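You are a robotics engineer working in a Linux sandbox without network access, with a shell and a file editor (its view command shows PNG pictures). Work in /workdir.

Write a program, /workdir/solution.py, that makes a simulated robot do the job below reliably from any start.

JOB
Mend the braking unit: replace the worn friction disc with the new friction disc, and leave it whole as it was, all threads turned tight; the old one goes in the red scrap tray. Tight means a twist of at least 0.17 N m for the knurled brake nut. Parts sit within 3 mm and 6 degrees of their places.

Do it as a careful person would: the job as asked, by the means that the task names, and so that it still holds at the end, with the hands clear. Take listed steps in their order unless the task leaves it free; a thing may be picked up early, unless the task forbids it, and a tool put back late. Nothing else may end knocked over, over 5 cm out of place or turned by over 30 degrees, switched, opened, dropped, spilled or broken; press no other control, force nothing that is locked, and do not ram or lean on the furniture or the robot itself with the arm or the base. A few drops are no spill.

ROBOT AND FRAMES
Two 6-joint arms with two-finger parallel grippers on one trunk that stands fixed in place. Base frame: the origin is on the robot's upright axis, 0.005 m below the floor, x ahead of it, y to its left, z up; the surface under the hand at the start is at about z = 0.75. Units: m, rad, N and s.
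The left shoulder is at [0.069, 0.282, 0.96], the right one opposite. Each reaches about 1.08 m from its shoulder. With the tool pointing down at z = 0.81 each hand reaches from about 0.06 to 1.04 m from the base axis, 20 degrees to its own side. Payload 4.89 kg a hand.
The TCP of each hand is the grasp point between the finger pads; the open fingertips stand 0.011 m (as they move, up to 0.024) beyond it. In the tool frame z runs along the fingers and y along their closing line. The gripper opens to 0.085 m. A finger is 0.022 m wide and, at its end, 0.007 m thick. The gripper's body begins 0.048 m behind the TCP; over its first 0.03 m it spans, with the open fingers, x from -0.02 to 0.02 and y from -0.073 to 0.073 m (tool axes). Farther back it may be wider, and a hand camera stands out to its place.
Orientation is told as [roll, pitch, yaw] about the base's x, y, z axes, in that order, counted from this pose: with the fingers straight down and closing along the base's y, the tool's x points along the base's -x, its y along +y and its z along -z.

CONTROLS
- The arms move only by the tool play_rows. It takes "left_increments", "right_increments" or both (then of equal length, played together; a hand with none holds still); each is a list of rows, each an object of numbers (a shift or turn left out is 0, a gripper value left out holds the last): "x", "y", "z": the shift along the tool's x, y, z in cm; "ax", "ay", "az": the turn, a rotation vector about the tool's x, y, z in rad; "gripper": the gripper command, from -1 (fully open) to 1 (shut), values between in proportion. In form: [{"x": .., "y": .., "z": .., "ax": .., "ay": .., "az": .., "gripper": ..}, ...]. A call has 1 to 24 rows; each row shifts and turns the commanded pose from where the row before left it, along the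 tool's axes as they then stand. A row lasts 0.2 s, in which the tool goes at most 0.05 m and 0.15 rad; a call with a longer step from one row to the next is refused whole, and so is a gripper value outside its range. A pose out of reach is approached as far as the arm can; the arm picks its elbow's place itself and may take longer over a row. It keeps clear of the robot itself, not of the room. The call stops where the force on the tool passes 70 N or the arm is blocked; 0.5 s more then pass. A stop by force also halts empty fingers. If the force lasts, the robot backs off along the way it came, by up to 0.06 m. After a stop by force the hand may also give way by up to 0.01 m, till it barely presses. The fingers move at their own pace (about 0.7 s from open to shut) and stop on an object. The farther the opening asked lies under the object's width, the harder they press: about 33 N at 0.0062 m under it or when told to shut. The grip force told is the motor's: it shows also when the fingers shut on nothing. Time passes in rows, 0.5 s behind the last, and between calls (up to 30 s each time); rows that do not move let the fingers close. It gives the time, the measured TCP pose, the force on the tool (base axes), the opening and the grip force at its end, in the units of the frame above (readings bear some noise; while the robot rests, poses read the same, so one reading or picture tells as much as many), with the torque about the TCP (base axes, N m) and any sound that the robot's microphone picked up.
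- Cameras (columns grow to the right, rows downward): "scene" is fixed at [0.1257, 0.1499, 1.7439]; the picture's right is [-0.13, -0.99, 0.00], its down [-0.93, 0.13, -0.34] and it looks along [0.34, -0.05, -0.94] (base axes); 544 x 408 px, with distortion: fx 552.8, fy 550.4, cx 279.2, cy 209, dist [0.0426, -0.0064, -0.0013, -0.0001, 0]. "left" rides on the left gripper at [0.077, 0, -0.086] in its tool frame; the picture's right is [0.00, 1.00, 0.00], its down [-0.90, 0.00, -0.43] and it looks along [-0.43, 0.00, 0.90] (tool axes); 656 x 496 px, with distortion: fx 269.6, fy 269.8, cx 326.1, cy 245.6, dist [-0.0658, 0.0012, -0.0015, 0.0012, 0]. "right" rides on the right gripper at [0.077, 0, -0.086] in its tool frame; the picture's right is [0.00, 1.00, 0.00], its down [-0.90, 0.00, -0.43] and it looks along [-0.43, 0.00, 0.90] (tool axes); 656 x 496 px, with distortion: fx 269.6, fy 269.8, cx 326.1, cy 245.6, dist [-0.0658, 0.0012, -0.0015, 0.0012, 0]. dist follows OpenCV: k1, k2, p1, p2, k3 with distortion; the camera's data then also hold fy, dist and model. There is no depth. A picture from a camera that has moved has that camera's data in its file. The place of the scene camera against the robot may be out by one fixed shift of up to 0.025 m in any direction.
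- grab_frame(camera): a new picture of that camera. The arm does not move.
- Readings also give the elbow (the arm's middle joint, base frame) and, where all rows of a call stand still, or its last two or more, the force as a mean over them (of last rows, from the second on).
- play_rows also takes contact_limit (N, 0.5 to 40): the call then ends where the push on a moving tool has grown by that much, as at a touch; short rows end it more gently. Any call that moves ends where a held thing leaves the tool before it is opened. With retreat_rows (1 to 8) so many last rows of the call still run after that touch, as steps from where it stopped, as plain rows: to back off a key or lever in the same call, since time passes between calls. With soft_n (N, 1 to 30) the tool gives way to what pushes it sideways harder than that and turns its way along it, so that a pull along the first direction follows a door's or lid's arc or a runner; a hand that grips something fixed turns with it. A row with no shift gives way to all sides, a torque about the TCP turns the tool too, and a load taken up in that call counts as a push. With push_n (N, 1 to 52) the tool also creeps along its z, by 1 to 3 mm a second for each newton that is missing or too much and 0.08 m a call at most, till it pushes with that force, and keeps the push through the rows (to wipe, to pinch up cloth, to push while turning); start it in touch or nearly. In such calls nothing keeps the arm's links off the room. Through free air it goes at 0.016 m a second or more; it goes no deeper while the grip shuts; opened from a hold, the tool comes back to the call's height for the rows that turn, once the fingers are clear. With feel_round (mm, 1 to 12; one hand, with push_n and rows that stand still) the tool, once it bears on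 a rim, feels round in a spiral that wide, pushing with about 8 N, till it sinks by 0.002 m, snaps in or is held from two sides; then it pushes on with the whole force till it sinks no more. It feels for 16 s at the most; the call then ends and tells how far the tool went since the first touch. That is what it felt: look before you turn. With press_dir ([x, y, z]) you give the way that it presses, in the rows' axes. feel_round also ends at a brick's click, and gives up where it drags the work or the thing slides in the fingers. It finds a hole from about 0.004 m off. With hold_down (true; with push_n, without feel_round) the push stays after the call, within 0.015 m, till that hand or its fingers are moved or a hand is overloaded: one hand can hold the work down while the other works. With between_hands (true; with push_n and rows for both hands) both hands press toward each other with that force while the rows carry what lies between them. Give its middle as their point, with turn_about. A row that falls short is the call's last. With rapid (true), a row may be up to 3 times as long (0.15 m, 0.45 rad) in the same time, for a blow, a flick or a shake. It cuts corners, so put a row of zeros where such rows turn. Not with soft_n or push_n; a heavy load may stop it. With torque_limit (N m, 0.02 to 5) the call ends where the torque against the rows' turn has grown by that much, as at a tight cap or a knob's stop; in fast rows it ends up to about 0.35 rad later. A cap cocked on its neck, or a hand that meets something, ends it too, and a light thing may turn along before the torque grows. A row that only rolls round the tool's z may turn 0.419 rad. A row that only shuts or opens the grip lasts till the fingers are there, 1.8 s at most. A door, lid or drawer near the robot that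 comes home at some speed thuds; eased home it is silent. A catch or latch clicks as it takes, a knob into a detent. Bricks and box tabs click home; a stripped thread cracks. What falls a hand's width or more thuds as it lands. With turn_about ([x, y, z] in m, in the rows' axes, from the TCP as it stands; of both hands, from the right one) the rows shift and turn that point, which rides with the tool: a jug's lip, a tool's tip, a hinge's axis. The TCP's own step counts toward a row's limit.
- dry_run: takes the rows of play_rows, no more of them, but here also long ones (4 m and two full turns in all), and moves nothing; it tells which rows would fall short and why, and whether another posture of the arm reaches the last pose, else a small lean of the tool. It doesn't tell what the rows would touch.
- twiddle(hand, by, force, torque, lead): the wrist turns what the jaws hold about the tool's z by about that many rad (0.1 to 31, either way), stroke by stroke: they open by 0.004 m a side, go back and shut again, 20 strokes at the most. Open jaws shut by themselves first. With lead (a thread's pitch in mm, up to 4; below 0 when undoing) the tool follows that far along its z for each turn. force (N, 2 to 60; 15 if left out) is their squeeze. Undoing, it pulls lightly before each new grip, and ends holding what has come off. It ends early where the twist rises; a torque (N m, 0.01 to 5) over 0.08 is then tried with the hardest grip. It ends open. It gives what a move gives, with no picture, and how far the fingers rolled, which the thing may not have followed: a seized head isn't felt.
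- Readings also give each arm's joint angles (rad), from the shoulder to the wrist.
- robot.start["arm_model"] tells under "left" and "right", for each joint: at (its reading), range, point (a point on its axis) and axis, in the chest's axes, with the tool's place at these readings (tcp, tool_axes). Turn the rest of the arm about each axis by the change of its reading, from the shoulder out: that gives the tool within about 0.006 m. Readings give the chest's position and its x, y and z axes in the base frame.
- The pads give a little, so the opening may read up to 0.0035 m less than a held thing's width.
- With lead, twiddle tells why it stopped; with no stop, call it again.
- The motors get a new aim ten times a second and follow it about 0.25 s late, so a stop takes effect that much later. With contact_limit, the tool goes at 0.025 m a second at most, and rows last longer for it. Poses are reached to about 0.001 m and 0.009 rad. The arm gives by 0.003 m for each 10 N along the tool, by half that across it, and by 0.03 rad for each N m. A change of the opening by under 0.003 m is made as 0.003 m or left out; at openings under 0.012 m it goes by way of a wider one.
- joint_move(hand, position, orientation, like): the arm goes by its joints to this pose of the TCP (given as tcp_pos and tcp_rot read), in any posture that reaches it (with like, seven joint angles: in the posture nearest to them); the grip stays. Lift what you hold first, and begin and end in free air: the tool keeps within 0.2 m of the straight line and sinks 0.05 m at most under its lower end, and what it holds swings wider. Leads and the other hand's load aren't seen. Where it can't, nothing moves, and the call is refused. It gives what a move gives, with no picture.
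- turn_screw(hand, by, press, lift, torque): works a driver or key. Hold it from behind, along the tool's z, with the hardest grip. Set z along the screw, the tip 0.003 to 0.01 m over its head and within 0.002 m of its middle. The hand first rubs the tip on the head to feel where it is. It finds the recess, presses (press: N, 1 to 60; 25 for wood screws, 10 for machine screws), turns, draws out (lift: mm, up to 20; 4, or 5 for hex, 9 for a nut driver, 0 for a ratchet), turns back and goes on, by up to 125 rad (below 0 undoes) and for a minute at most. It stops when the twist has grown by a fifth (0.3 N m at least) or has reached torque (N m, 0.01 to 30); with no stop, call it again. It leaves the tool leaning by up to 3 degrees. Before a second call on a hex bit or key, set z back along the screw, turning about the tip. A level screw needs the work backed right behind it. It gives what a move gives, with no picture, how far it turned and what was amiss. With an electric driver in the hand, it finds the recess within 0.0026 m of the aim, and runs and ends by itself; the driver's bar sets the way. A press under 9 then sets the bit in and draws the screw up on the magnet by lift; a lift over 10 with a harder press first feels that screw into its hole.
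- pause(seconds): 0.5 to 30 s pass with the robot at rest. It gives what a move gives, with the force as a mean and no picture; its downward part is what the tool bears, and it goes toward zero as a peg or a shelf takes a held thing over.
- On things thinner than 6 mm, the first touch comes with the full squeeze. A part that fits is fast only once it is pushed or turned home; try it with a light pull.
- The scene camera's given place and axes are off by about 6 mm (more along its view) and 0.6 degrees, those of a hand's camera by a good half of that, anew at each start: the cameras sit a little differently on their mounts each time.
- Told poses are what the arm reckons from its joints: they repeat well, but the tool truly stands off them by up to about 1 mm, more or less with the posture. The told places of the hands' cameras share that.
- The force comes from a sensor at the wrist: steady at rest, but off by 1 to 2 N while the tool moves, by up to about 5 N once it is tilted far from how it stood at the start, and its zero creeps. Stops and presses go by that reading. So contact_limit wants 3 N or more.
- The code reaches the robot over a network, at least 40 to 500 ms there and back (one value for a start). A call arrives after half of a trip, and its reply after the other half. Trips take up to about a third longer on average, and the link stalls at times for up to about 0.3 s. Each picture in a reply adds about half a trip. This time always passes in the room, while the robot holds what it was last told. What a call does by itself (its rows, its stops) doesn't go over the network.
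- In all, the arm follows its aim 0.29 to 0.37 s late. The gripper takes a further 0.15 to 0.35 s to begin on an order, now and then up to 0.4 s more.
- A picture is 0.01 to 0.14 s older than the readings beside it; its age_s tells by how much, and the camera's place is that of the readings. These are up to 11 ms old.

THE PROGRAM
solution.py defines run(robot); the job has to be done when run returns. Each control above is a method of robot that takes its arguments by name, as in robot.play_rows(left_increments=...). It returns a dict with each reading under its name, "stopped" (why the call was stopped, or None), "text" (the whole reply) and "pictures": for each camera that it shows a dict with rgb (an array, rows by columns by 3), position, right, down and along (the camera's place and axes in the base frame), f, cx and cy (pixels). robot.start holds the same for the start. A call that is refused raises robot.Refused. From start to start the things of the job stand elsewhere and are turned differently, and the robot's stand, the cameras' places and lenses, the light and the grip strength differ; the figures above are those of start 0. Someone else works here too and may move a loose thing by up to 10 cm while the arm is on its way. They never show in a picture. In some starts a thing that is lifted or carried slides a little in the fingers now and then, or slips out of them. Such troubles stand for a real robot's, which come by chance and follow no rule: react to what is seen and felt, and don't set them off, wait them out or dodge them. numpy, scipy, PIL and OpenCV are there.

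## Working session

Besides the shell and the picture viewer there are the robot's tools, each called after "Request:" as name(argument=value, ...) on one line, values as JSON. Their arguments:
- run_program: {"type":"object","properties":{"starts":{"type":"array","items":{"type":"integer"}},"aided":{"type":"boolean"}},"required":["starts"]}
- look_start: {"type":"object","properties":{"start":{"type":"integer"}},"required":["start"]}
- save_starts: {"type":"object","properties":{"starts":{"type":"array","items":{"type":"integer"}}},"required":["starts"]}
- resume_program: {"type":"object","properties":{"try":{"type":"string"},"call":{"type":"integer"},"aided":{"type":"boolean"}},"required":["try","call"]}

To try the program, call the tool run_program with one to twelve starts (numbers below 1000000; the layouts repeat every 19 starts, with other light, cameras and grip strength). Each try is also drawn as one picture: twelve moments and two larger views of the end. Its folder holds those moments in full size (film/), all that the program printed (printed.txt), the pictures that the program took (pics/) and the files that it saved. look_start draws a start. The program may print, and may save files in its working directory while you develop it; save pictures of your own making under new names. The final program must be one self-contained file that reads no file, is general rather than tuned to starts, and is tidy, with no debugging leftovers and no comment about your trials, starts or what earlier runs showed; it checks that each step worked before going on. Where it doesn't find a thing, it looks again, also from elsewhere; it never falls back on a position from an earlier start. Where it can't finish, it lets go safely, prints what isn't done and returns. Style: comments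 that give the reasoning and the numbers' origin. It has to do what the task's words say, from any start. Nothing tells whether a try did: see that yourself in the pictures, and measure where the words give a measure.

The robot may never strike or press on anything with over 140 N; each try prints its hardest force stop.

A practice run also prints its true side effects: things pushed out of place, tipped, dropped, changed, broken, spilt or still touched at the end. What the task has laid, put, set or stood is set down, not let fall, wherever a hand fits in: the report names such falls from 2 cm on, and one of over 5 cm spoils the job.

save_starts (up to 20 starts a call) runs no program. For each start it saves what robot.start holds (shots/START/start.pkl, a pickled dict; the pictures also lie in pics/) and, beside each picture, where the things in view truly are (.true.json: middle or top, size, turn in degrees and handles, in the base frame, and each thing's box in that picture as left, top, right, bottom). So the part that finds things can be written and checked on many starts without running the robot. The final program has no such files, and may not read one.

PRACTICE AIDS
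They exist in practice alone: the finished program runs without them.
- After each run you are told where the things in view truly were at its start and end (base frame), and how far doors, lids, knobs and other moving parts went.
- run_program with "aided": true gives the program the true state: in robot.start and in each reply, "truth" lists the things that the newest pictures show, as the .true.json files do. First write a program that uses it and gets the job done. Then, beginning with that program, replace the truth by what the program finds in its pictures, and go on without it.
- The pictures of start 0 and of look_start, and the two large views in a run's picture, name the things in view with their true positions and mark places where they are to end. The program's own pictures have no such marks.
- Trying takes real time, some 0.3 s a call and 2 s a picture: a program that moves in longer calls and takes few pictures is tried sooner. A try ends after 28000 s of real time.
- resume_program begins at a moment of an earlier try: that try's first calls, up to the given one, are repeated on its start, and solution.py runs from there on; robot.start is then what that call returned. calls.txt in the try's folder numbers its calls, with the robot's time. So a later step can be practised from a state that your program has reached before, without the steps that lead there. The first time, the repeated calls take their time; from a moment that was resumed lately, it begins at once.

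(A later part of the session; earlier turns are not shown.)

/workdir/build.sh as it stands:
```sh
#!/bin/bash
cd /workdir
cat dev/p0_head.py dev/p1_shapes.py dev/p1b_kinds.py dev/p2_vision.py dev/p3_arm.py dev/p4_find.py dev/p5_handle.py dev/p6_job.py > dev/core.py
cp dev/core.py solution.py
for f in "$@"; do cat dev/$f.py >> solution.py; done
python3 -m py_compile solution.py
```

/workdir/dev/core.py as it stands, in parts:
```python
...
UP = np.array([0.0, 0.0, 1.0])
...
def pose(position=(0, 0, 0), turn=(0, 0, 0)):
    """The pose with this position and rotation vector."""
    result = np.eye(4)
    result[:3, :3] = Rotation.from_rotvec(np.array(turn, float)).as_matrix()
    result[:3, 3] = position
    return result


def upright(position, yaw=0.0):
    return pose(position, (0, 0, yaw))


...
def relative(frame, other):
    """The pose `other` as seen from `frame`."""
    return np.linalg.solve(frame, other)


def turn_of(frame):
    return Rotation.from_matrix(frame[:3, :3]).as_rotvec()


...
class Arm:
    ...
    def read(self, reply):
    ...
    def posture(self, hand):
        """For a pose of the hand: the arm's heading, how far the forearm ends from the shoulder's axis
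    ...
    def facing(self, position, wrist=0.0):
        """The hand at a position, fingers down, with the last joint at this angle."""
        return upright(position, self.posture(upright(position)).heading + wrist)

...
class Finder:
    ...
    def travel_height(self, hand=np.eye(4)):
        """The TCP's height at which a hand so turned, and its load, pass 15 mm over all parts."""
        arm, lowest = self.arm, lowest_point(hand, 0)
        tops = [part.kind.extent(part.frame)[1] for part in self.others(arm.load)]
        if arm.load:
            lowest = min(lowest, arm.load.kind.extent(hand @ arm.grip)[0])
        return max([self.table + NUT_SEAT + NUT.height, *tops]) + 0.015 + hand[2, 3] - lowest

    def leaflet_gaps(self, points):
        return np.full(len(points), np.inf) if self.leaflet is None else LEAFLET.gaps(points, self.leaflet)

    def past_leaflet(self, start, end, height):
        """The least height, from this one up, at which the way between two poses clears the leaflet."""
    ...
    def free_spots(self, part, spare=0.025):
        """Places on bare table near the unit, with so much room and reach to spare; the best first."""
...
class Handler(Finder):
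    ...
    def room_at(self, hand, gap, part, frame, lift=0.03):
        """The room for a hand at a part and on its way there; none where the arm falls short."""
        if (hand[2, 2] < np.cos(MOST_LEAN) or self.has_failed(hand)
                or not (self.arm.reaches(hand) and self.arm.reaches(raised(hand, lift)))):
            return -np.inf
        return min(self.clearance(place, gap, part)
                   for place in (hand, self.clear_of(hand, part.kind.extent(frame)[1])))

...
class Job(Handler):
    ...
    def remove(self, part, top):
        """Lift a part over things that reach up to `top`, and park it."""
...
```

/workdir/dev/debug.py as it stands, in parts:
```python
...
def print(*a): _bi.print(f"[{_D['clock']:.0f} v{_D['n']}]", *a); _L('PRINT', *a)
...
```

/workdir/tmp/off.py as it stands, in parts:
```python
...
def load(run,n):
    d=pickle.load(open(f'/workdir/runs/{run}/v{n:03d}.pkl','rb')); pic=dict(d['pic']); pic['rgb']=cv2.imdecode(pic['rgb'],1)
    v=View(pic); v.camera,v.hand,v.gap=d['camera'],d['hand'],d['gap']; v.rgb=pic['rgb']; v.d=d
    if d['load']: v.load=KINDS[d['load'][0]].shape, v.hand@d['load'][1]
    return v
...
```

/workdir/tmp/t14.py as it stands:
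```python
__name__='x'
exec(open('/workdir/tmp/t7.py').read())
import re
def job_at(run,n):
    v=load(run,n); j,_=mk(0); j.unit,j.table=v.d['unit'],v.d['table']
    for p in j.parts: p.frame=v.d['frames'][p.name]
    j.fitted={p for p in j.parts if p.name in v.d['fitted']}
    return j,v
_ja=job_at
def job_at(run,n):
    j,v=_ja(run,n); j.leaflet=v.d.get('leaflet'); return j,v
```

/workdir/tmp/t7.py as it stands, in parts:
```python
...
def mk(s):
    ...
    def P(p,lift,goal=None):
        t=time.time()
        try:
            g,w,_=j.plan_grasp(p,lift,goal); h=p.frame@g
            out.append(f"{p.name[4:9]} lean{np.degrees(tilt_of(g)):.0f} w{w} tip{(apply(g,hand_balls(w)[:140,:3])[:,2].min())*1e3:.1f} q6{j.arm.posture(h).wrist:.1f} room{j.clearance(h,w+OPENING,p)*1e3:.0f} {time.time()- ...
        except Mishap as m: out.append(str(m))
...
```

View /workdir/runs/033_start169/film.png

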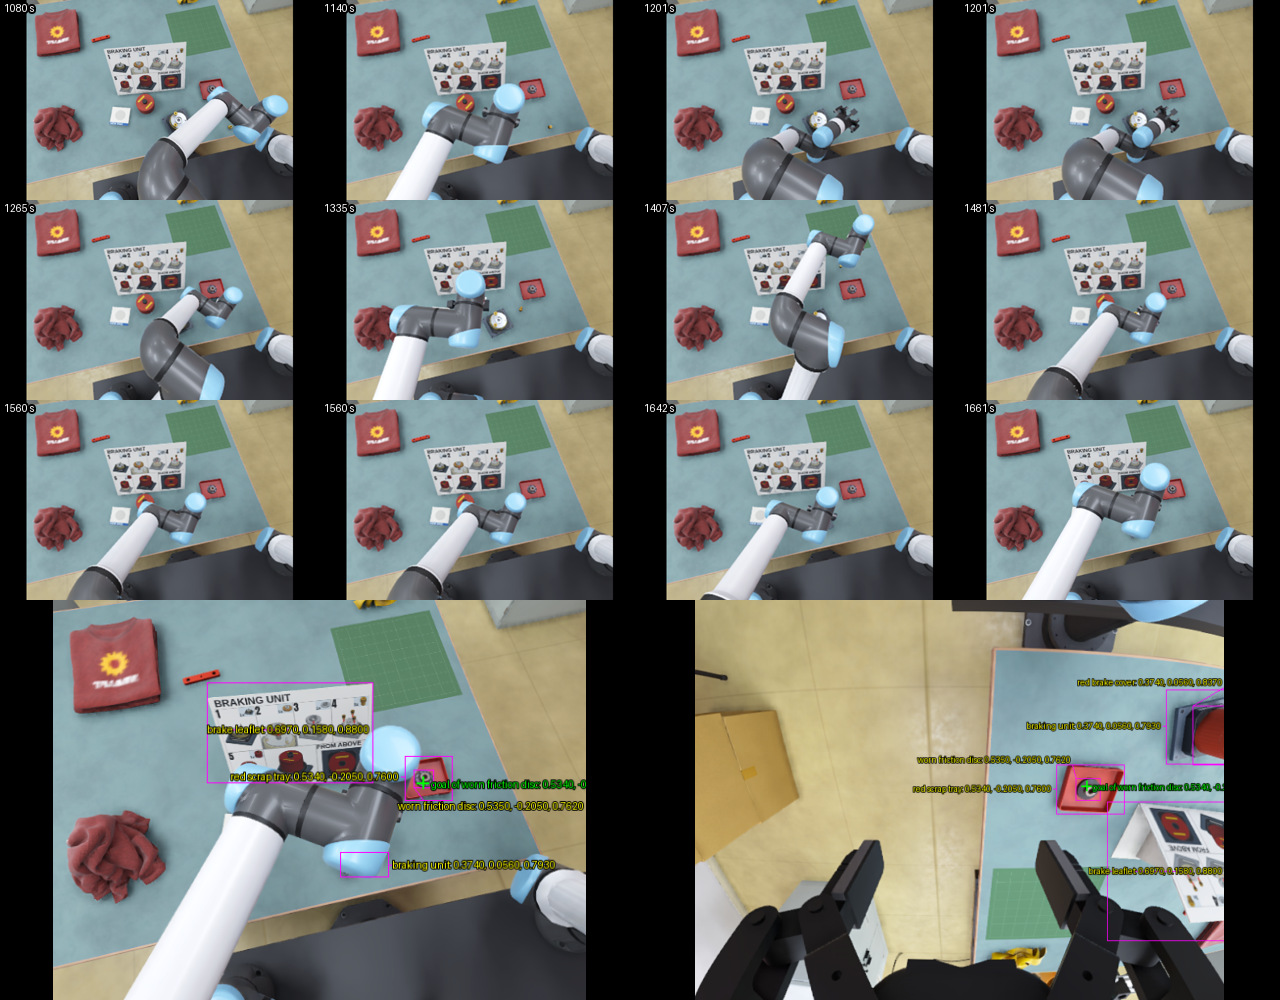

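View /workdir/tmp/m.png

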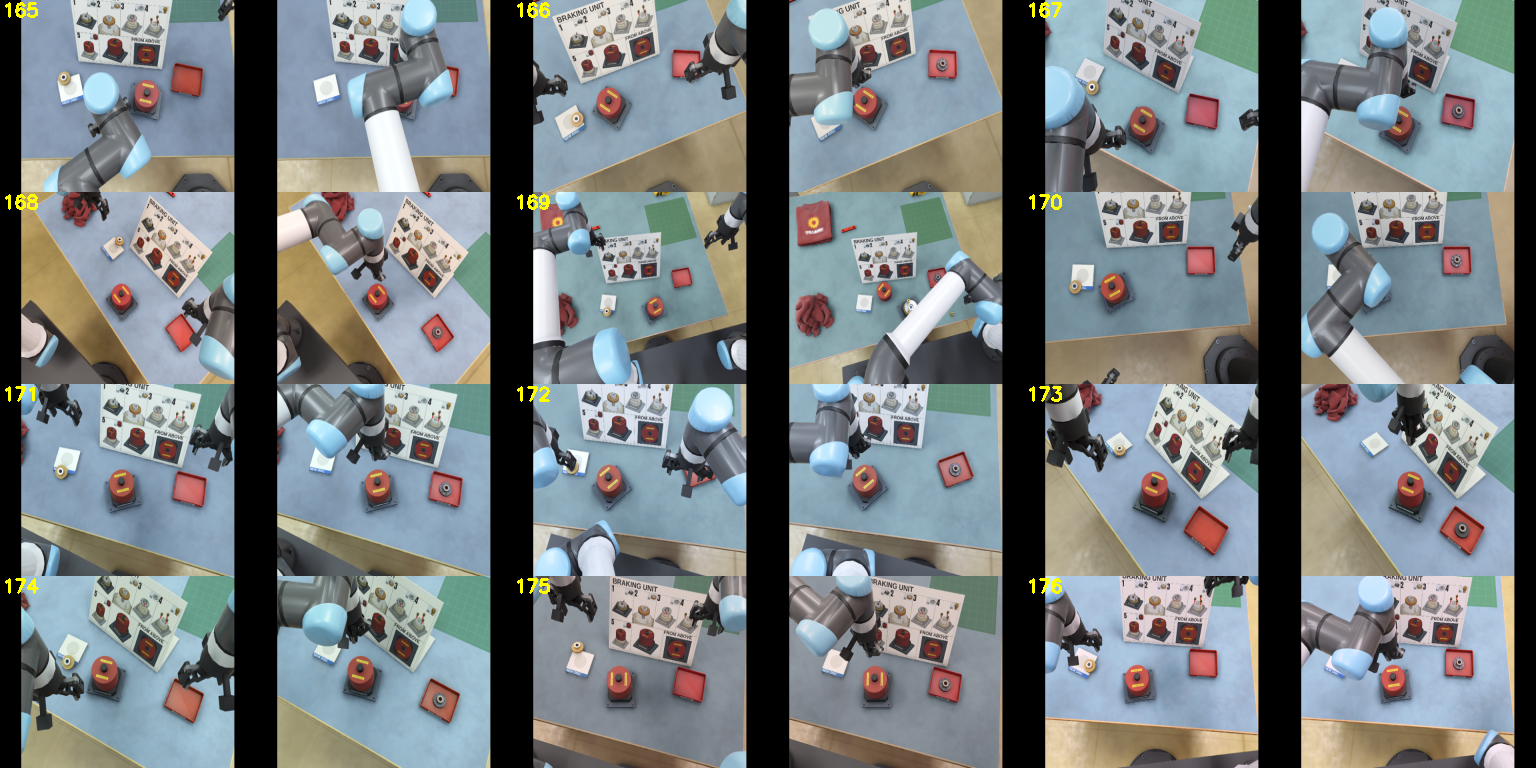

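```bash
cd /workdir && ./build.sh && cat > tmp/t55.py <<'E'
exec(open('/workdir/tmp/t14.py').read())
import os
from multiprocessing import Pool
def fore(arm,h):
    p=arm.posture(h); across=np.array([-np.sin(p.heading),np.cos(p.heading),0]); f=p.housing[-1]-0.05*across-arm.base; s=np.linalg.norm(f)
    c=np.clip((s*s+F*F-U*U)/(2*s*F),-1,1); d=-c*f/s+np.sqrt(1-c*c)*np.cross(f/s,across)
    return arm.base+f+np.linspace(0,F,20)[:,None]*d
j,_=mk(0); m=j.robot.start['arm_model']['left']; P=np.array(m['point']); U,F=np.linalg.norm(np.cross(P[[3,4]]-P[[1,3]],m['axis'][1]),axis=1); print(U,F,fore(j.arm,j.arm.hand)[-1],j.robot.start['left_elbow'])
def one(r):
    s=int(r.split('start')[-1]); run=os.path.basename(r); log=open(r+'/log.txt').read()
    lf=[int(m[1]) for m in re.finditer(r"view v(\d+) \[.*'find_leaflet'\]",log)]
    lr=[int(m[1]) for m in re.finditer(r"view v(\d+) \['remove(_nut)?', 'look_for_room'\]",log)]
    j,v=job_at(run,lr[3]); p=j.nuts[2]; arm=j.arm
    j.overviews=[v,load(run,lf[0]),load(run,lf[2])]; spots=j.free_spots(p)+j.free_spots(p,0.01); out=[]
    arm.load=p; arm.grip=pose((0,0,-0.034))
    for lean in (0,0.65,0.9):
        worst=(9,); worstp=(9,)
        for sp in spots:
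            h=arm.facing(sp+0.033*UP,0.26 if lean else 0)@pose(turn=(0,-lean,0))@upright((0,0,0),2.55 if lean else 0)
            if j.room_at(h,0.034,p,upright(sp))<-0.001: continue
            worst=min(worst,(round(j.leaflet_gaps(fore(arm,h)).min(),3),*np.round(sp[:2],2)))
            a=arm.facing(spots[0]+0.033*UP,0.26 if lean else 0)@pose(turn=(0,-lean,0))@upright((0,0,0),2.55 if lean else 0)
            z=j.past_leaflet(a,h,max(j.travel_height(a),j.travel_height(h)))
            for t in np.linspace(0,1,12):
                m=a@pose(turn=t*turn_of(relative(a,h))); m[:3,3]=a[:3,3]*(1-t)+h[:3,3]*t; m[2,3]=z
                worstp=min(worstp,(round(j.leaflet_gaps(np.vstack([fore(arm,m),arm.posture(m).housing])).min(),3),*np.round(sp[:2],2)))
        out.append((np.array(worst),np.array(worstp)))
    return s%19,out
runs={}
for r in sorted(glob.glob('/workdir/runs/02[457]_start*')):
    if os.path.exists(r+'/log.txt'): runs[int(r.split('start')[-1])%19]=r
with Pool(4) as pool:
    for s,o in sorted(pool.map(one,list(runs.values()))): print(s,*[f'{a} {b} |' for a,b in o])
E
nproc; OMP_NUM_THREADS=1 timeout 550 python3 - <<'E'
src=open('/workdir/tmp/t55.py').read().replace("with Pool(4) as pool:\n    for s,o in sorted(pool.map(one,list(runs.values()))):","if 1:\n    for s,o in map(one,[runs[k] for k in sorted(runs)]):")
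exec(src)
E
```

```text
2
0.42503645476966445 0.3920227136103341 [0.0432 0.4189 1.3848] [0.0441, 0.4118, 1.3849]
0 [ 0.108  0.71  -0.18 ] [ 0.158  0.71  -0.18 ] | [ 0.138  0.71  -0.18 ] [ 0.176  0.71  -0.18 ] | [ 0.179  0.62  -0.28 ] [ 0.209  0.62  -0.28 ] |
1 [0.091 0.73  0.01 ] [ 0.165  0.72  -0.01 ] | [0.105 0.77  0.01 ] [ 0.187  0.72  -0.01 ] | [0.174 0.73  0.73 ] [0.212 0.71  0.76 ] |
2 [ 0.208  0.69  -0.21 ] [ 0.268  0.61  -0.29 ] | [ 0.244  0.69  -0.21 ] [ 0.305  0.61  -0.29 ] | [ 0.252  0.61  -0.29 ] [ 0.29  0.61 -0.29] |
3 [ 0.262  0.55  -0.31 ] [ 0.297  0.55  -0.31 ] | [ 0.307  0.55  -0.31 ] [0.334 0.91  0.17 ] | [ 0.369  0.48  -0.26 ] [0.362 0.96  0.38 ] |
4 [ 0.194  0.53  -0.35 ] [ 0.229  0.53  -0.35 ] | [ 0.215  0.53  -0.35 ] [0.246 0.85  0.4  ] | [ 0.2   0.53 -0.35] [ 0.229  0.53  -0.35 ] |
5 [ 0.222  0.56  -0.18 ] [ 0.269  0.56  -0.18 ] | [0.246 0.89  0.2  ] [0.259 0.92  0.22 ] | [0.227 0.89  0.2  ] [0.237 0.92  0.22 ] |
6 [ 0.258  0.57  -0.31 ] [0.309 0.92  0.17 ] | [ 0.298  0.57  -0.31 ] [0.326 0.92  0.17 ] | [0.36 0.95 0.29] [ 0.317  0.45  -0.24 ] |
7 [ 0.089  0.68  -0.2  ] [ 0.149  0.68  -0.2  ] | [ 0.093  0.73  -0.18 ] [ 0.144  0.73  -0.18 ] | [ 0.096  0.7   -0.19 ] [ 0.137  0.7   -0.19 ] |
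8 [ 0.361  0.61  -0.23 ] [ 0.392  0.82  -0.06 ] | [ 0.407  0.61  -0.23 ] [ 0.434  0.5   -0.11 ] | [ 0.411  0.61  -0.23 ] [ 0.411  0.5   -0.11 ] |
9 [0.233 0.87  0.06 ] [0.281 0.91  0.55 ] | [0.272 0.87  0.06 ] [0.302 0.91  0.55 ] | [0.275 0.91  0.55 ] [0.289 0.91  0.55 ] |
10 [ 0.223  0.6   -0.   ] [0.239 0.82  0.49 ] | [0.202 0.87  0.41 ] [0.212 0.85  0.52 ] | [0.181 0.87  0.41 ] [0.19 0.85 0.52] |
11 [0.255 0.84  0.01 ] [0.309 0.95  0.49 ] | [0.294 0.84  0.01 ] [0.328 0.95  0.49 ] | [0.297 0.95  0.49 ] [0.308 0.95  0.49 ] |
12 [0.291 0.94  0.28 ] [0.343 0.96  0.38 ] | [0.325 0.95  0.35 ] [0.376 0.96  0.38 ] | [ 0.356  0.84  -0.01 ] [0.365 0.94  0.59 ] |
13 [ 0.186  0.69  -0.22 ] [ 0.26  0.69 -0.22] | [ 0.221  0.72  -0.19 ] [ 0.291  0.69  -0.22 ] | [ 0.261  0.61  -0.29 ] [ 0.288  0.61  -0.29 ] |
14 [ 0.202  0.75  -0.11 ] [0.214 0.92  0.47 ] | [ 0.238  0.75  -0.11 ] [0.206 0.94  0.49 ] | [0.236 0.92  0.47 ] [0.184 0.94  0.49 ] |
15 [ 0.251  0.6   -0.3  ] [ 0.286  0.6   -0.3  ] | [ 0.292  0.6   -0.3  ] [ 0.325  0.6   -0.3  ] | [0.325 0.74  0.   ] [0.353 0.96  0.46 ] |
16 [ 0.159  0.73  -0.18 ] [ 0.208  0.73  -0.18 ] | [ 0.197  0.73  -0.18 ] [ 0.243  0.73  -0.18 ] | [0.223 0.88  0.44 ] [0.253 0.9   0.46 ] |
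17 [ 0.091  0.64  -0.23 ] [ 0.149  0.64  -0.23 ] | [ 0.088  0.7   -0.18 ] [ 0.138  0.69  -0.21 ] | [ 0.111  0.64  -0.23 ] [ 0.15  0.64 -0.23] |
18 [0.362 0.86  0.01 ] [0.369 0.86  0.01 ] | [ 0.424  0.68  -0.06 ] [ 0.446  0.68  -0.06 ] | [ 0.421  0.68  -0.06 ] [ 0.428  0.68  -0.06 ] |
```

```bash
cd /workdir && cp -r dev dev_bak33 && cat > dev/nutty.py <<'E'

_NEAR.clear(); _P.update({'the cover': 0.1, 'the pressure plate': 0.15, 'the worn disc': 0.15, 'the new disc': 0.15, 'nut': 0.3})
E
./build.sh debug drops nutty
```

```text
(no output)
```

Request:
run_program(starts=[5014,5033,5052,4998,5007,5001,5002,5004,4997,5005,5006,5015], aided=true)

```text
start 5014: the program ran to its end; ended at 1471 s after 603 calls; force stops 0; side effects: none; picture: runs/034_start5014/film.png
truly, at the start (base frame, m): braking unit middle [0.374, 0.056, 0.783], turned -75.0 degrees; new friction disc middle [0.436, 0.394, 0.756], turned -175.0 degrees; red brake cover middle [0.374, 0.056, 0.828], turned -75.0 degrees; red scrap tray top [0.534, -0.205, 0.742], turned -93.0 degrees; red scrap tray middle [0.534, -0.205, 0.751], turned -93.0 degrees; brake leaflet middle [0.697, 0.158, 0.871], turned -96.0 degrees; spares board middle [0.488, 0.382, 0.742], turned -107.0 degrees
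truly, at the end (base frame, m): braking unit middle [0.374, 0.057, 0.783], turned -75.0 degrees; red brake cover middle [0.374, 0.057, 0.828], turned -76.0 degrees; worn friction disc middle [0.534, -0.205, 0.753], turned -103.0 degrees; red scrap tray top [0.534, -0.205, 0.742], turned -93.0 degrees; brake leaflet middle [0.697, 0.158, 0.871], turned -96.0 degrees; red scrap tray middle [0.534, -0.205, 0.751], turned -93.0 degrees
[848 v74] nut 1 is down and holds 0.25 N m
[991 v81] nut 2 is down and holds 0.22 N m
[1031 v86] HARNESS drop ('nut 3', True) hand from unit [ 0.129 -0.111  0.155]
[1031 v86] fit and tighten nut 3: nut 3 has slipped out of the fingers
[1370 v114] nut 3 is down and holds 0.23 N m
[1469 v126] the cover is home, pressed with 20 N
[1471 v126] Done: the new disc is in, the nuts are tight, the cover is on, the worn disc is in the tray.

start 5033: the program ran to its end; ended at 6803 s after 1891 calls; force stops 0; side effects: none; picture: runs/034_start5033/film.png
truly, at the start (base frame, m): braking unit middle [0.374, 0.056, 0.786], turned -75.0 degrees; new friction disc middle [0.436, 0.394, 0.759], turned -175.0 degrees; red brake cover middle [0.374, 0.056, 0.83], turned -75.0 degrees; red scrap tray top [0.534, -0.205, 0.745], turned -93.0 degrees; red scrap tray middle [0.534, -0.205, 0.753], turned -93.0 degrees; brake leaflet middle [0.697, 0.158, 0.873], turned -96.0 degrees; spares board middle [0.488, 0.382, 0.745], turned -107.0 degrees
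truly, at the end (base frame, m): 
[551 v42] HARNESS drop ('the pressure plate', False) hand from unit [ 0.031 -0.342  0.154]
[551 v42] take the pressure plate off: the pressure plate has slipped out of the fingers
[642 v54] take the pressure plate off: the pressure plate has been moved
[801 v71] HARNESS drop ('the worn disc', False) hand from unit [ 0.155 -0.252  0.155]
[801 v71] put the worn disc in the scrap tray: the worn disc has slipped out of the fingers
[1114 v106] HARNESS drop ('nut 1', True) hand from unit [0.029 0.046 0.156]
[1114 v106] fit and tighten nut 1: nut 1 has slipped out of the fingers
[1550 v143] nut 1 is down and holds 0.21 N m
[1588 v148] HARNESS drop ('nut 2', True) hand from unit [-0.015 -0.166  0.156]
[1588 v148] fit and tighten nut 2: nut 2 has slipped out of the fingers
[4454 v439] fit and tighten nut 2: nut 2 is not to be seen
[6233 v610] nut 2 is down and holds 0.23 N m
[6365 v624] HARNESS drop ('nut 3', True) hand from unit [-0.053 -0.155  0.15 ]
[6365 v624] fit and tighten nut 3: nut 3 has slipped out of the fingers
[6721 v652] nut 3 is down and holds 0.24 N m
[6801 v661] the cover is home, pressed with 36 N
[6803 v661] Done: the new disc is in, the nuts are tight, the cover is on, the worn disc is in the tray.

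start 5052: the program ran to its end; ended at 1218 s after 523 calls; force stops 0; side effects: none; picture: runs/034_start5052/film.png
truly, at the start (base frame, m): braking unit middle [0.374, 0.056, 0.795], turned -75.0 degrees; new friction disc middle [0.436, 0.394, 0.768], turned -175.0 degrees; red brake cover middle [0.374, 0.056, 0.839], turned -75.0 degrees; red scrap tray top [0.534, -0.205, 0.754], turned -93.0 degrees; brake leaflet middle [0.697, 0.158, 0.883], turned -96.0 degrees; red scrap tray middle [0.534, -0.205, 0.763], turned -93.0 degrees; spares board middle [0.488, 0.382, 0.754], turned -107.0 degrees
truly, at the end (base frame, m): braking unit middle [0.374, 0.056, 0.795], turned -75.0 degrees; red brake cover middle [0.374, 0.056, 0.839], turned -76.0 degrees; worn friction disc middle [0.535, -0.204, 0.764], turned -103.0 degrees; red scrap tray top [0.534, -0.205, 0.754], turned -93.0 degrees; brake leaflet middle [0.697, 0.158, 0.883], turned -96.0 degrees; red scrap tray middle [0.534, -0.205, 0.763], turned -93.0 degrees
[718 v71] HARNESS drop ('nut 1', True) hand from unit [ 0.131 -0.102  0.155]
[718 v71] fit and tighten nut 1: nut 1 has slipped out of the fingers
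[878 v81] nut 1 is down and holds 0.22 N m
[1009 v88] nut 2 is down and holds 0.23 N m
[1144 v95] nut 3 is down and holds 0.22 N m
[1216 v104] the cover is home, pressed with 28 N
[1218 v104] Done: the new disc is in, the nuts are tight, the cover is on, the worn disc is in the tray.

start 4998: the program ran to its end; ended at 1623 s after 630 calls; force stops 0; side effects: none; picture: runs/034_start4998/film.png
truly, at the start (base frame, m): braking unit middle [0.401, 0.357, 0.798], turned -40.0 degrees; new friction disc middle [0.44, 0.567, 0.771], turned 0.0 degrees; red brake cover middle [0.401, 0.357, 0.842], turned -40.0 degrees; red scrap tray top [0.565, -0.04, 0.757], turned -60.0 degrees; red scrap tray middle [0.565, -0.04, 0.766], turned -60.0 degrees; spares board middle [0.467, 0.561, 0.757], turned -85.0 degrees; brake leaflet middle [0.7, 0.357, 0.886], turned -84.0 degrees
truly, at the end (base frame, m): braking unit middle [0.401, 0.357, 0.798], turned -40.0 degrees; red brake cover middle [0.401, 0.357, 0.842], turned 140.0 degrees; worn friction disc middle [0.565, -0.04, 0.767], turned -91.0 degrees; red scrap tray top [0.565, -0.04, 0.757], turned -60.0 degrees; brake leaflet middle [0.7, 0.358, 0.886], turned -84.0 degrees; spares board middle [0.467, 0.561, 0.757], turned -85.0 degrees
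[155 v22] HARNESS drop ('the cover', False) hand from unit [ 0.069 -0.21   0.218]
[155 v22] take the cover off: the cover has slipped out of the fingers
[287 v32] take the cover off: the cover has slipped out of the fingers
[530 v56] take the cover off: the cover has slipped out of the fingers
[1263 v106] nut 1 is down and holds 0.21 N m
[1401 v113] nut 2 is down and holds 0.25 N m
[1542 v120] nut 3 is down and holds 0.26 N m
[1620 v129] the cover is home, pressed with 30 N
[1622 v129] Done: the new disc is in, the nuts are tight, the cover is on, the worn disc is in the tray.

start 5007: the program ran to its end; ended at 1452 s after 561 calls; force stops 0; side effects: none; picture: runs/034_start5007/film.png
truly, at the start (base frame, m): braking unit middle [0.399, 0.305, 0.786], turned -102.0 degrees; new friction disc middle [0.512, 0.495, 0.759], turned -22.0 degrees; red brake cover middle [0.399, 0.305, 0.83], turned -102.0 degrees; red scrap tray top [0.568, -0.11, 0.745], turned -91.0 degrees; brake leaflet middle [0.754, 0.087, 0.874], turned -92.0 degrees; red scrap tray middle [0.568, -0.11, 0.753], turned -91.0 degrees; spares board middle [0.528, 0.47, 0.745], turned -103.0 degrees; red t-shirt middle [0.568, 0.832, 0.783], its own corners (two of the hem, then the upper outer ends) [[0.435, 0.831, 0.743], [0.576, 0.847, 0.742], [0.47, 0.733, 0.745], [0.489, 0.889, 0.742]], the middle of its top edge [0.699, 0.799, 0.749], 13% lying open
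truly, at the end (base frame, m): braking unit middle [0.398, 0.306, 0.786], turned -101.0 degrees; red brake cover middle [0.398, 0.306, 0.83], turned -101.0 degrees; worn friction disc middle [0.568, -0.11, 0.755], turned -156.0 degrees; red scrap tray top [0.568, -0.11, 0.745], turned -91.0 degrees; spares board middle [0.528, 0.47, 0.745], turned -103.0 degrees
[641 v51] HARNESS drop ('the new disc', True) hand from unit [0.064 0.107 0.155]
[641 v51] fit the new disc: the new disc has slipped out of the fingers
[758 v66] fit the pressure plate: the pressure plate has been moved
[843 v74] HARNESS drop ('the pressure plate', True) hand from unit [ 0.043 -0.015  0.153]
[843 v74] fit the pressure plate: the pressure plate has slipped out of the fingers
[1081 v91] nut 1 is down and holds 0.22 N m
[1223 v98] nut 2 is down and holds 0.21 N m
[1371 v105] nut 3 is down and holds 0.25 N m
[1450 v114] the cover is home, pressed with 22 N
[1452 v114] Done: the new disc is in, the nuts are tight, the cover is on, the worn disc is in the tray.

start 5001: the program ran to its end; ended at 7351 s after 1948 calls; force stops 0; side effects: none; picture: runs/034_start5001/film.png
truly, at the start (base frame, m): braking unit middle [0.441, 0.107, 0.782], turned -166.0 degrees; new friction disc middle [0.568, 0.371, 0.754], turned 80.0 degrees; red brake cover middle [0.441, 0.107, 0.827], turned -166.0 degrees; red scrap tray top [0.541, -0.203, 0.741], turned -91.0 degrees; red scrap tray middle [0.541, -0.203, 0.75], turned -91.0 degrees; brake leaflet middle [0.712, 0.014, 0.87], turned -88.0 degrees; spares board middle [0.503, 0.336, 0.741], turned -91.0 degrees
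truly, at the end (base frame, m): braking unit middle [0.441, 0.107, 0.782], turned -166.0 degrees; new friction disc middle [0.441, 0.106, 0.814], turned 13.0 degrees; pressure plate middle [0.441, 0.106, 0.822], turned -166.0 degrees; knurled brake nut middle [0.735, 0.356, 0.75], turned 132.0 degrees; knurled brake nut middle [0.66, 0.347, 0.75], turned 103.0 degrees; red brake cover middle [0.639, 0.493, 0.783], turned -175.0 degrees; worn friction disc middle [0.541, -0.203, 0.752], turned -163.0 degrees; red scrap tray top [0.541, -0.203, 0.741], turned -91.0 degrees; brake leaflet middle [0.712, 0.014, 0.87], turned -88.0 degrees; red scrap tray middle [0.541, -0.203, 0.75], turned -91.0 degrees
[166 v22] take the cover off: the cover has slipped out of the fingers
[634 v58] HARNESS drop ('nut 1', False) hand from unit [-0.05  -0.158  0.156]
[634 v58] undo nut 1: nut 1 has slipped out of the fingers
[827 v70] HARNESS drop ('nut 2', False) hand from unit [0.22  0.239 0.155]
[827 v70] undo nut 2: nut 2 has slipped out of the fingers
[1009 v82] HARNESS drop ('nut 3', False) hand from unit [-0.036  0.01   0.155]
[1009 v82] undo nut 3: nut 3 has slipped out of the fingers
[1340 v116] fit and tighten nut 1: nut 1 has been moved
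[1595 v137] fit and tighten nut 1: nut 1 has slipped out of the fingers
[2099 v191] fit and tighten nut 1: nut 1 is not to be seen
[2732 v254] fit and tighten nut 1: nut 1 is not to be seen
[3409 v320] fit and tighten nut 1: nut 1 is not to be seen
[3971 v377] fit and tighten nut 1: nut 1 is not to be seen
[4430 v425] fit and tighten nut 1: nut 1 is not to be seen
[4975 v482] fit and tighten nut 1: nut 1 is not to be seen
[5618 v548] fit and tighten nut 1: nut 1 is not to be seen
[6156 v605] fit and tighten nut 1: nut 1 is not to be seen
[6703 v662] fit and tighten nut 1: nut 1 is not to be seen
[7332 v731] fit and tighten nut 1: nut 1 is not to be seen
[7332 v731] Not done: fit and tighten nut 1; fit and tighten nut 2; fit and tighten nut 3; fit the cover; press the cover home; take the hand away

start 5002: the program ran to its end; ended at 1268 s after 573 calls; force stops 0; side effects: none; picture: runs/034_start5002/film.png
truly, at the start (base frame, m): braking unit middle [0.47, 0.04, 0.786], turned -88.0 degrees; new friction disc middle [0.582, 0.281, 0.759], turned 131.0 degrees; red brake cover middle [0.47, 0.04, 0.83], turned -88.0 degrees; red scrap tray top [0.537, -0.295, 0.745], turned -99.0 degrees; red scrap tray middle [0.537, -0.295, 0.753], turned -99.0 degrees; spares board middle [0.603, 0.317, 0.745], turned -119.0 degrees; brake leaflet middle [0.745, -0.118, 0.873], turned -100.0 degrees
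truly, at the end (base frame, m): braking unit middle [0.47, 0.04, 0.786], turned -88.0 degrees; red brake cover middle [0.47, 0.04, 0.83], turned -88.0 degrees; worn friction disc middle [0.538, -0.295, 0.755], turned -107.0 degrees; red scrap tray top [0.537, -0.295, 0.745], turned -99.0 degrees; brake leaflet middle [0.745, -0.118, 0.873], turned -100.0 degrees; spares board middle [0.603, 0.317, 0.745], turned -119.0 degrees
[325 v29] HARNESS drop ('nut 2', False) hand from unit [0.139 0.122 0.155]
[325 v29] undo nut 2: nut 2 has slipped out of the fingers
[628 v59] HARNESS drop ('the new disc', True) hand from unit [0.04  0.082 0.156]
[628 v59] fit the new disc: the new disc has slipped out of the fingers
[876 v83] nut 1 is down and holds 0.25 N m
[912 v88] HARNESS drop ('nut 2', True) hand from unit [0.065 0.072 0.155]
[912 v88] fit and tighten nut 2: nut 2 has slipped out of the fingers
[1070 v98] nut 2 is down and holds 0.22 N m
[1198 v105] nut 3 is down and holds 0.23 N m
[1266 v114] the cover is home, pressed with 18 N
[1268 v114] Done: the new disc is in, the nuts are tight, the cover is on, the worn disc is in the tray.

start 5004: the program ran to its end; ended at 1316 s after 524 calls; force stops 0; side effects: hbrake worn was dropped, not set down; picture: runs/034_start5004/film.png
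truly, at the start (base frame, m): braking unit middle [0.47, 0.11, 0.795], turned -124.0 degrees; new friction disc middle [0.53, 0.404, 0.767], turned 25.0 degrees; red brake cover middle [0.47, 0.11, 0.839], turned -124.0 degrees; red scrap tray top [0.532, -0.15, 0.754], turned -89.0 degrees; spares board middle [0.519, 0.462, 0.754], turned -76.0 degrees; red scrap tray middle [0.532, -0.15, 0.762], turned -89.0 degrees; brake leaflet middle [0.723, 0.16, 0.882], turned -96.0 degrees
truly, at the end (base frame, m): braking unit middle [0.469, 0.111, 0.795], turned -124.0 degrees; red brake cover middle [0.469, 0.111, 0.839], turned -124.0 degrees; worn friction disc middle [0.533, -0.15, 0.764], turned -161.0 degrees; red scrap tray top [0.532, -0.15, 0.754], turned -89.0 degrees; brake leaflet middle [0.723, 0.16, 0.882], turned -96.0 degrees; red scrap tray middle [0.532, -0.15, 0.762], turned -89.0 degrees
[584 v44] HARNESS drop ('the worn disc', False) hand from unit [ 0.062 -0.26   0.076]
[584 v44] put the worn disc in the scrap tray: the worn disc has slipped out of the fingers
[948 v78] nut 1 is down and holds 0.21 N m
[1087 v85] nut 2 is down and holds 0.27 N m
[1235 v92] nut 3 is down and holds 0.23 N m
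[1314 v101] the cover is home, pressed with 25 N
[1316 v101] Done: the new disc is in, the nuts are tight, the cover is on, the worn disc is in the tray.

start 4997: the program ran to its end; ended at 1797 s after 792 calls; force stops 0; side effects: none; picture: runs/034_start4997/film.png
truly, at the start (base frame, m): braking unit middle [0.454, 0.14, 0.789], turned -55.0 degrees; new friction disc middle [0.424, 0.449, 0.761], turned 122.0 degrees; red brake cover middle [0.454, 0.14, 0.833], turned -55.0 degrees; red scrap tray top [0.586, -0.144, 0.748], turned -82.0 degrees; brake leaflet middle [0.73, 0.137, 0.876], turned -82.0 degrees; red scrap tray middle [0.586, -0.144, 0.756], turned -82.0 degrees; spares board middle [0.483, 0.454, 0.748], turned -78.0 degrees
truly, at the end (base frame, m): braking unit middle [0.454, 0.14, 0.789], turned -55.0 degrees; red brake cover middle [0.454, 0.14, 0.833], turned -55.0 degrees; worn friction disc middle [0.587, -0.145, 0.758], turned -67.0 degrees; red scrap tray top [0.586, -0.144, 0.748], turned -82.0 degrees; brake leaflet middle [0.73, 0.137, 0.876], turned -82.0 degrees; red scrap tray middle [0.586, -0.144, 0.756], turned -82.0 degrees; spares board middle [0.483, 0.454, 0.748], turned -78.0 degrees
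[425 v32] HARNESS drop ('nut 3', False) hand from unit [-0.021 -0.119  0.155]
[425 v32] undo nut 3: nut 3 has slipped out of the fingers
[495 v37] HARNESS drop ('the pressure plate', False) hand from unit [-0.016 -0.091  0.154]
[495 v37] take the pressure plate off: the pressure plate has slipped out of the fingers
[779 v79] HARNESS drop ('nut 1', True) hand from unit [0.062 0.154 0.145]
[779 v79] fit and tighten nut 1: nut 1 has slipped out of the fingers
[932 v89] nut 1 is down and holds 0.21 N m
[966 v94] HARNESS drop ('nut 2', True) hand from unit [-0.033  0.016  0.155]
[966 v94] fit and tighten nut 2: nut 2 has slipped out of the fingers
[1256 v116] nut 2 is down and holds 0.21 N m
[1295 v121] HARNESS drop ('nut 3', True) hand from unit [ 0.003 -0.037  0.156]
[1295 v121] fit and tighten nut 3: nut 3 has slipped out of the fingers
[1655 v149] nut 3 is down and holds 0.22 N m
[1694 v154] HARNESS drop ('the cover', True) hand from unit [0.156 0.253 0.218]
[1694 v154] fit the cover: the cover has slipped out of the fingers
[1795 v166] the cover is home, pressed with 27 N
[1797 v166] Done: the new disc is in, the nuts are tight, the cover is on, the worn disc is in the tray.

start 5005: the program ran to its end; ended at 1879 s after 760 calls; force stops 0; side effects: none; picture: runs/034_start5005/film.png
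truly, at the start (base frame, m): braking unit middle [0.898, 0.172, 0.782], turned 165.0 degrees; new friction disc middle [1.108, 0.232, 0.755], turned -2.0 degrees; red brake cover middle [0.898, 0.172, 0.826], turned 165.0 degrees; red scrap tray top [0.737, -0.184, 0.741], turned -140.0 degrees; red scrap tray middle [0.737, -0.184, 0.75], turned -140.0 degrees
truly, at the end (base frame, m): braking unit middle [0.898, 0.172, 0.782], turned 166.0 degrees; red brake cover middle [0.898, 0.172, 0.826], turned 166.0 degrees; worn friction disc middle [0.737, -0.184, 0.751], turned 146.0 degrees; red scrap tray top [0.737, -0.184, 0.741], turned -140.0 degrees; spares board middle [1.121, 0.231, 0.741], turned -139.0 degrees; brake leaflet middle [1.054, -0.153, 0.87], turned -140.0 degrees
[163 v25] HARNESS drop ('the cover', False) hand from unit [-0.067 -0.069  0.217]
[163 v25] take the cover off: the cover has slipped out of the fingers
[448 v50] HARNESS drop ('nut 1', False) hand from unit [-0.051 -0.153  0.156]
[448 v50] undo nut 1: nut 1 has slipped out of the fingers
[792 v74] HARNESS drop ('nut 3', False) hand from unit [-0.197 -0.144  0.155]
[792 v74] undo nut 3: nut 3 has slipped out of the fingers
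[1292 v134] HARNESS drop ('nut 1', True) hand from unit [-0.335 -0.329  0.061]
[1292 v134] fit and tighten nut 1: nut 1 has slipped out of the fingers
[1445 v141] nut 1 is down and holds 0.23 N m
[1576 v148] nut 2 is down and holds 0.21 N m
[1799 v164] nut 3 is down and holds 0.23 N m
[1877 v173] the cover is home, pressed with 29 N
[1879 v173] Done: the new disc is in, the nuts are tight, the cover is on, the worn disc is in the tray.

start 5006: the program ran to its end; ended at 1910 s after 710 calls; force stops 0; side effects: none; picture: runs/034_start5006/film.png
truly, at the start (base frame, m): braking unit middle [0.719, 0.079, 0.791], turned -129.0 degrees; new friction disc middle [0.75, 0.492, 0.764], turned 56.0 degrees; red brake cover middle [0.719, 0.079, 0.835], turned -129.0 degrees; red scrap tray top [0.908, -0.102, 0.75], turned -69.0 degrees; spares board middle [0.765, 0.458, 0.75], turned -112.0 degrees; red scrap tray middle [0.908, -0.102, 0.758], turned -69.0 degrees; brake leaflet middle [1.009, 0.235, 0.879], turned -83.0 degrees
truly, at the end (base frame, m): braking unit middle [0.719, 0.079, 0.791], turned -129.0 degrees; red brake cover middle [0.719, 0.079, 0.835], turned -130.0 degrees; worn friction disc middle [0.909, -0.102, 0.76], turned -114.0 degrees; red scrap tray top [0.908, -0.102, 0.75], turned -69.0 degrees; brake leaflet middle [1.01, 0.235, 0.879], turned -82.0 degrees; red scrap tray middle [0.908, -0.102, 0.758], turned -69.0 degrees
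[686 v53] HARNESS drop ('the new disc', True) hand from unit [0.022 0.29  0.155]
[686 v53] fit the new disc: the new disc has slipped out of the fingers
[874 v75] HARNESS drop ('nut 1', True) hand from unit [ 0.028 -0.023  0.157]
[874 v75] fit and tighten nut 1: nut 1 has slipped out of the fingers
[1253 v103] nut 1 is down and holds 0.22 N m
[1296 v108] HARNESS drop ('nut 2', True) hand from unit [-0.053  0.227  0.155]
[1296 v108] fit and tighten nut 2: nut 2 has slipped out of the fingers
[1668 v136] nut 2 is down and holds 0.21 N m
[1821 v143] nut 3 is down and holds 0.22 N m
[1908 v152] the cover is home, pressed with 33 N
[1910 v152] Done: the new disc is in, the nuts are tight, the cover is on, the worn disc is in the tray.

start 5015: the program ran to its end; ended at 1523 s after 662 calls; force stops 0; side effects: none; picture: runs/034_start5015/film.png
truly, at the start (base frame, m): braking unit middle [0.885, 0.162, 0.796], turned -120.0 degrees; new friction disc middle [1.066, 0.261, 0.769], turned 124.0 degrees; red brake cover middle [0.885, 0.162, 0.84], turned -120.0 degrees; red scrap tray top [0.615, -0.197, 0.755], turned -145.0 degrees; red scrap tray middle [0.615, -0.197, 0.763], turned -145.0 degrees
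truly, at the end (base frame, m): braking unit middle [0.885, 0.162, 0.796], turned -120.0 degrees; red brake cover middle [0.885, 0.162, 0.84], turned -120.0 degrees; worn friction disc middle [0.615, -0.196, 0.765], turned -160.0 degrees; red scrap tray top [0.615, -0.197, 0.755], turned -145.0 degrees; spares board middle [1.069, 0.208, 0.755], turned -146.0 degrees; brake leaflet middle [0.942, -0.172, 0.883], turned -142.0 degrees
[448 v34] HARNESS drop ('nut 3', False) hand from unit [-0.21  -0.094  0.155]
[448 v34] undo nut 3: nut 3 has slipped out of the fingers
[916 v96] HARNESS drop ('nut 1', True) hand from unit [-0.195 -0.093  0.154]
[916 v96] fit and tighten nut 1: nut 1 has slipped out of the fingers
[1170 v115] nut 1 is down and holds 0.26 N m
[1308 v122] nut 2 is down and holds 0.21 N m
[1448 v129] nut 3 is down and holds 0.22 N m
[1521 v138] the cover is home, pressed with 23 N
[1523 v138] Done: the new disc is in, the nuts are tight, the cover is on, the worn disc is in the tray.
```

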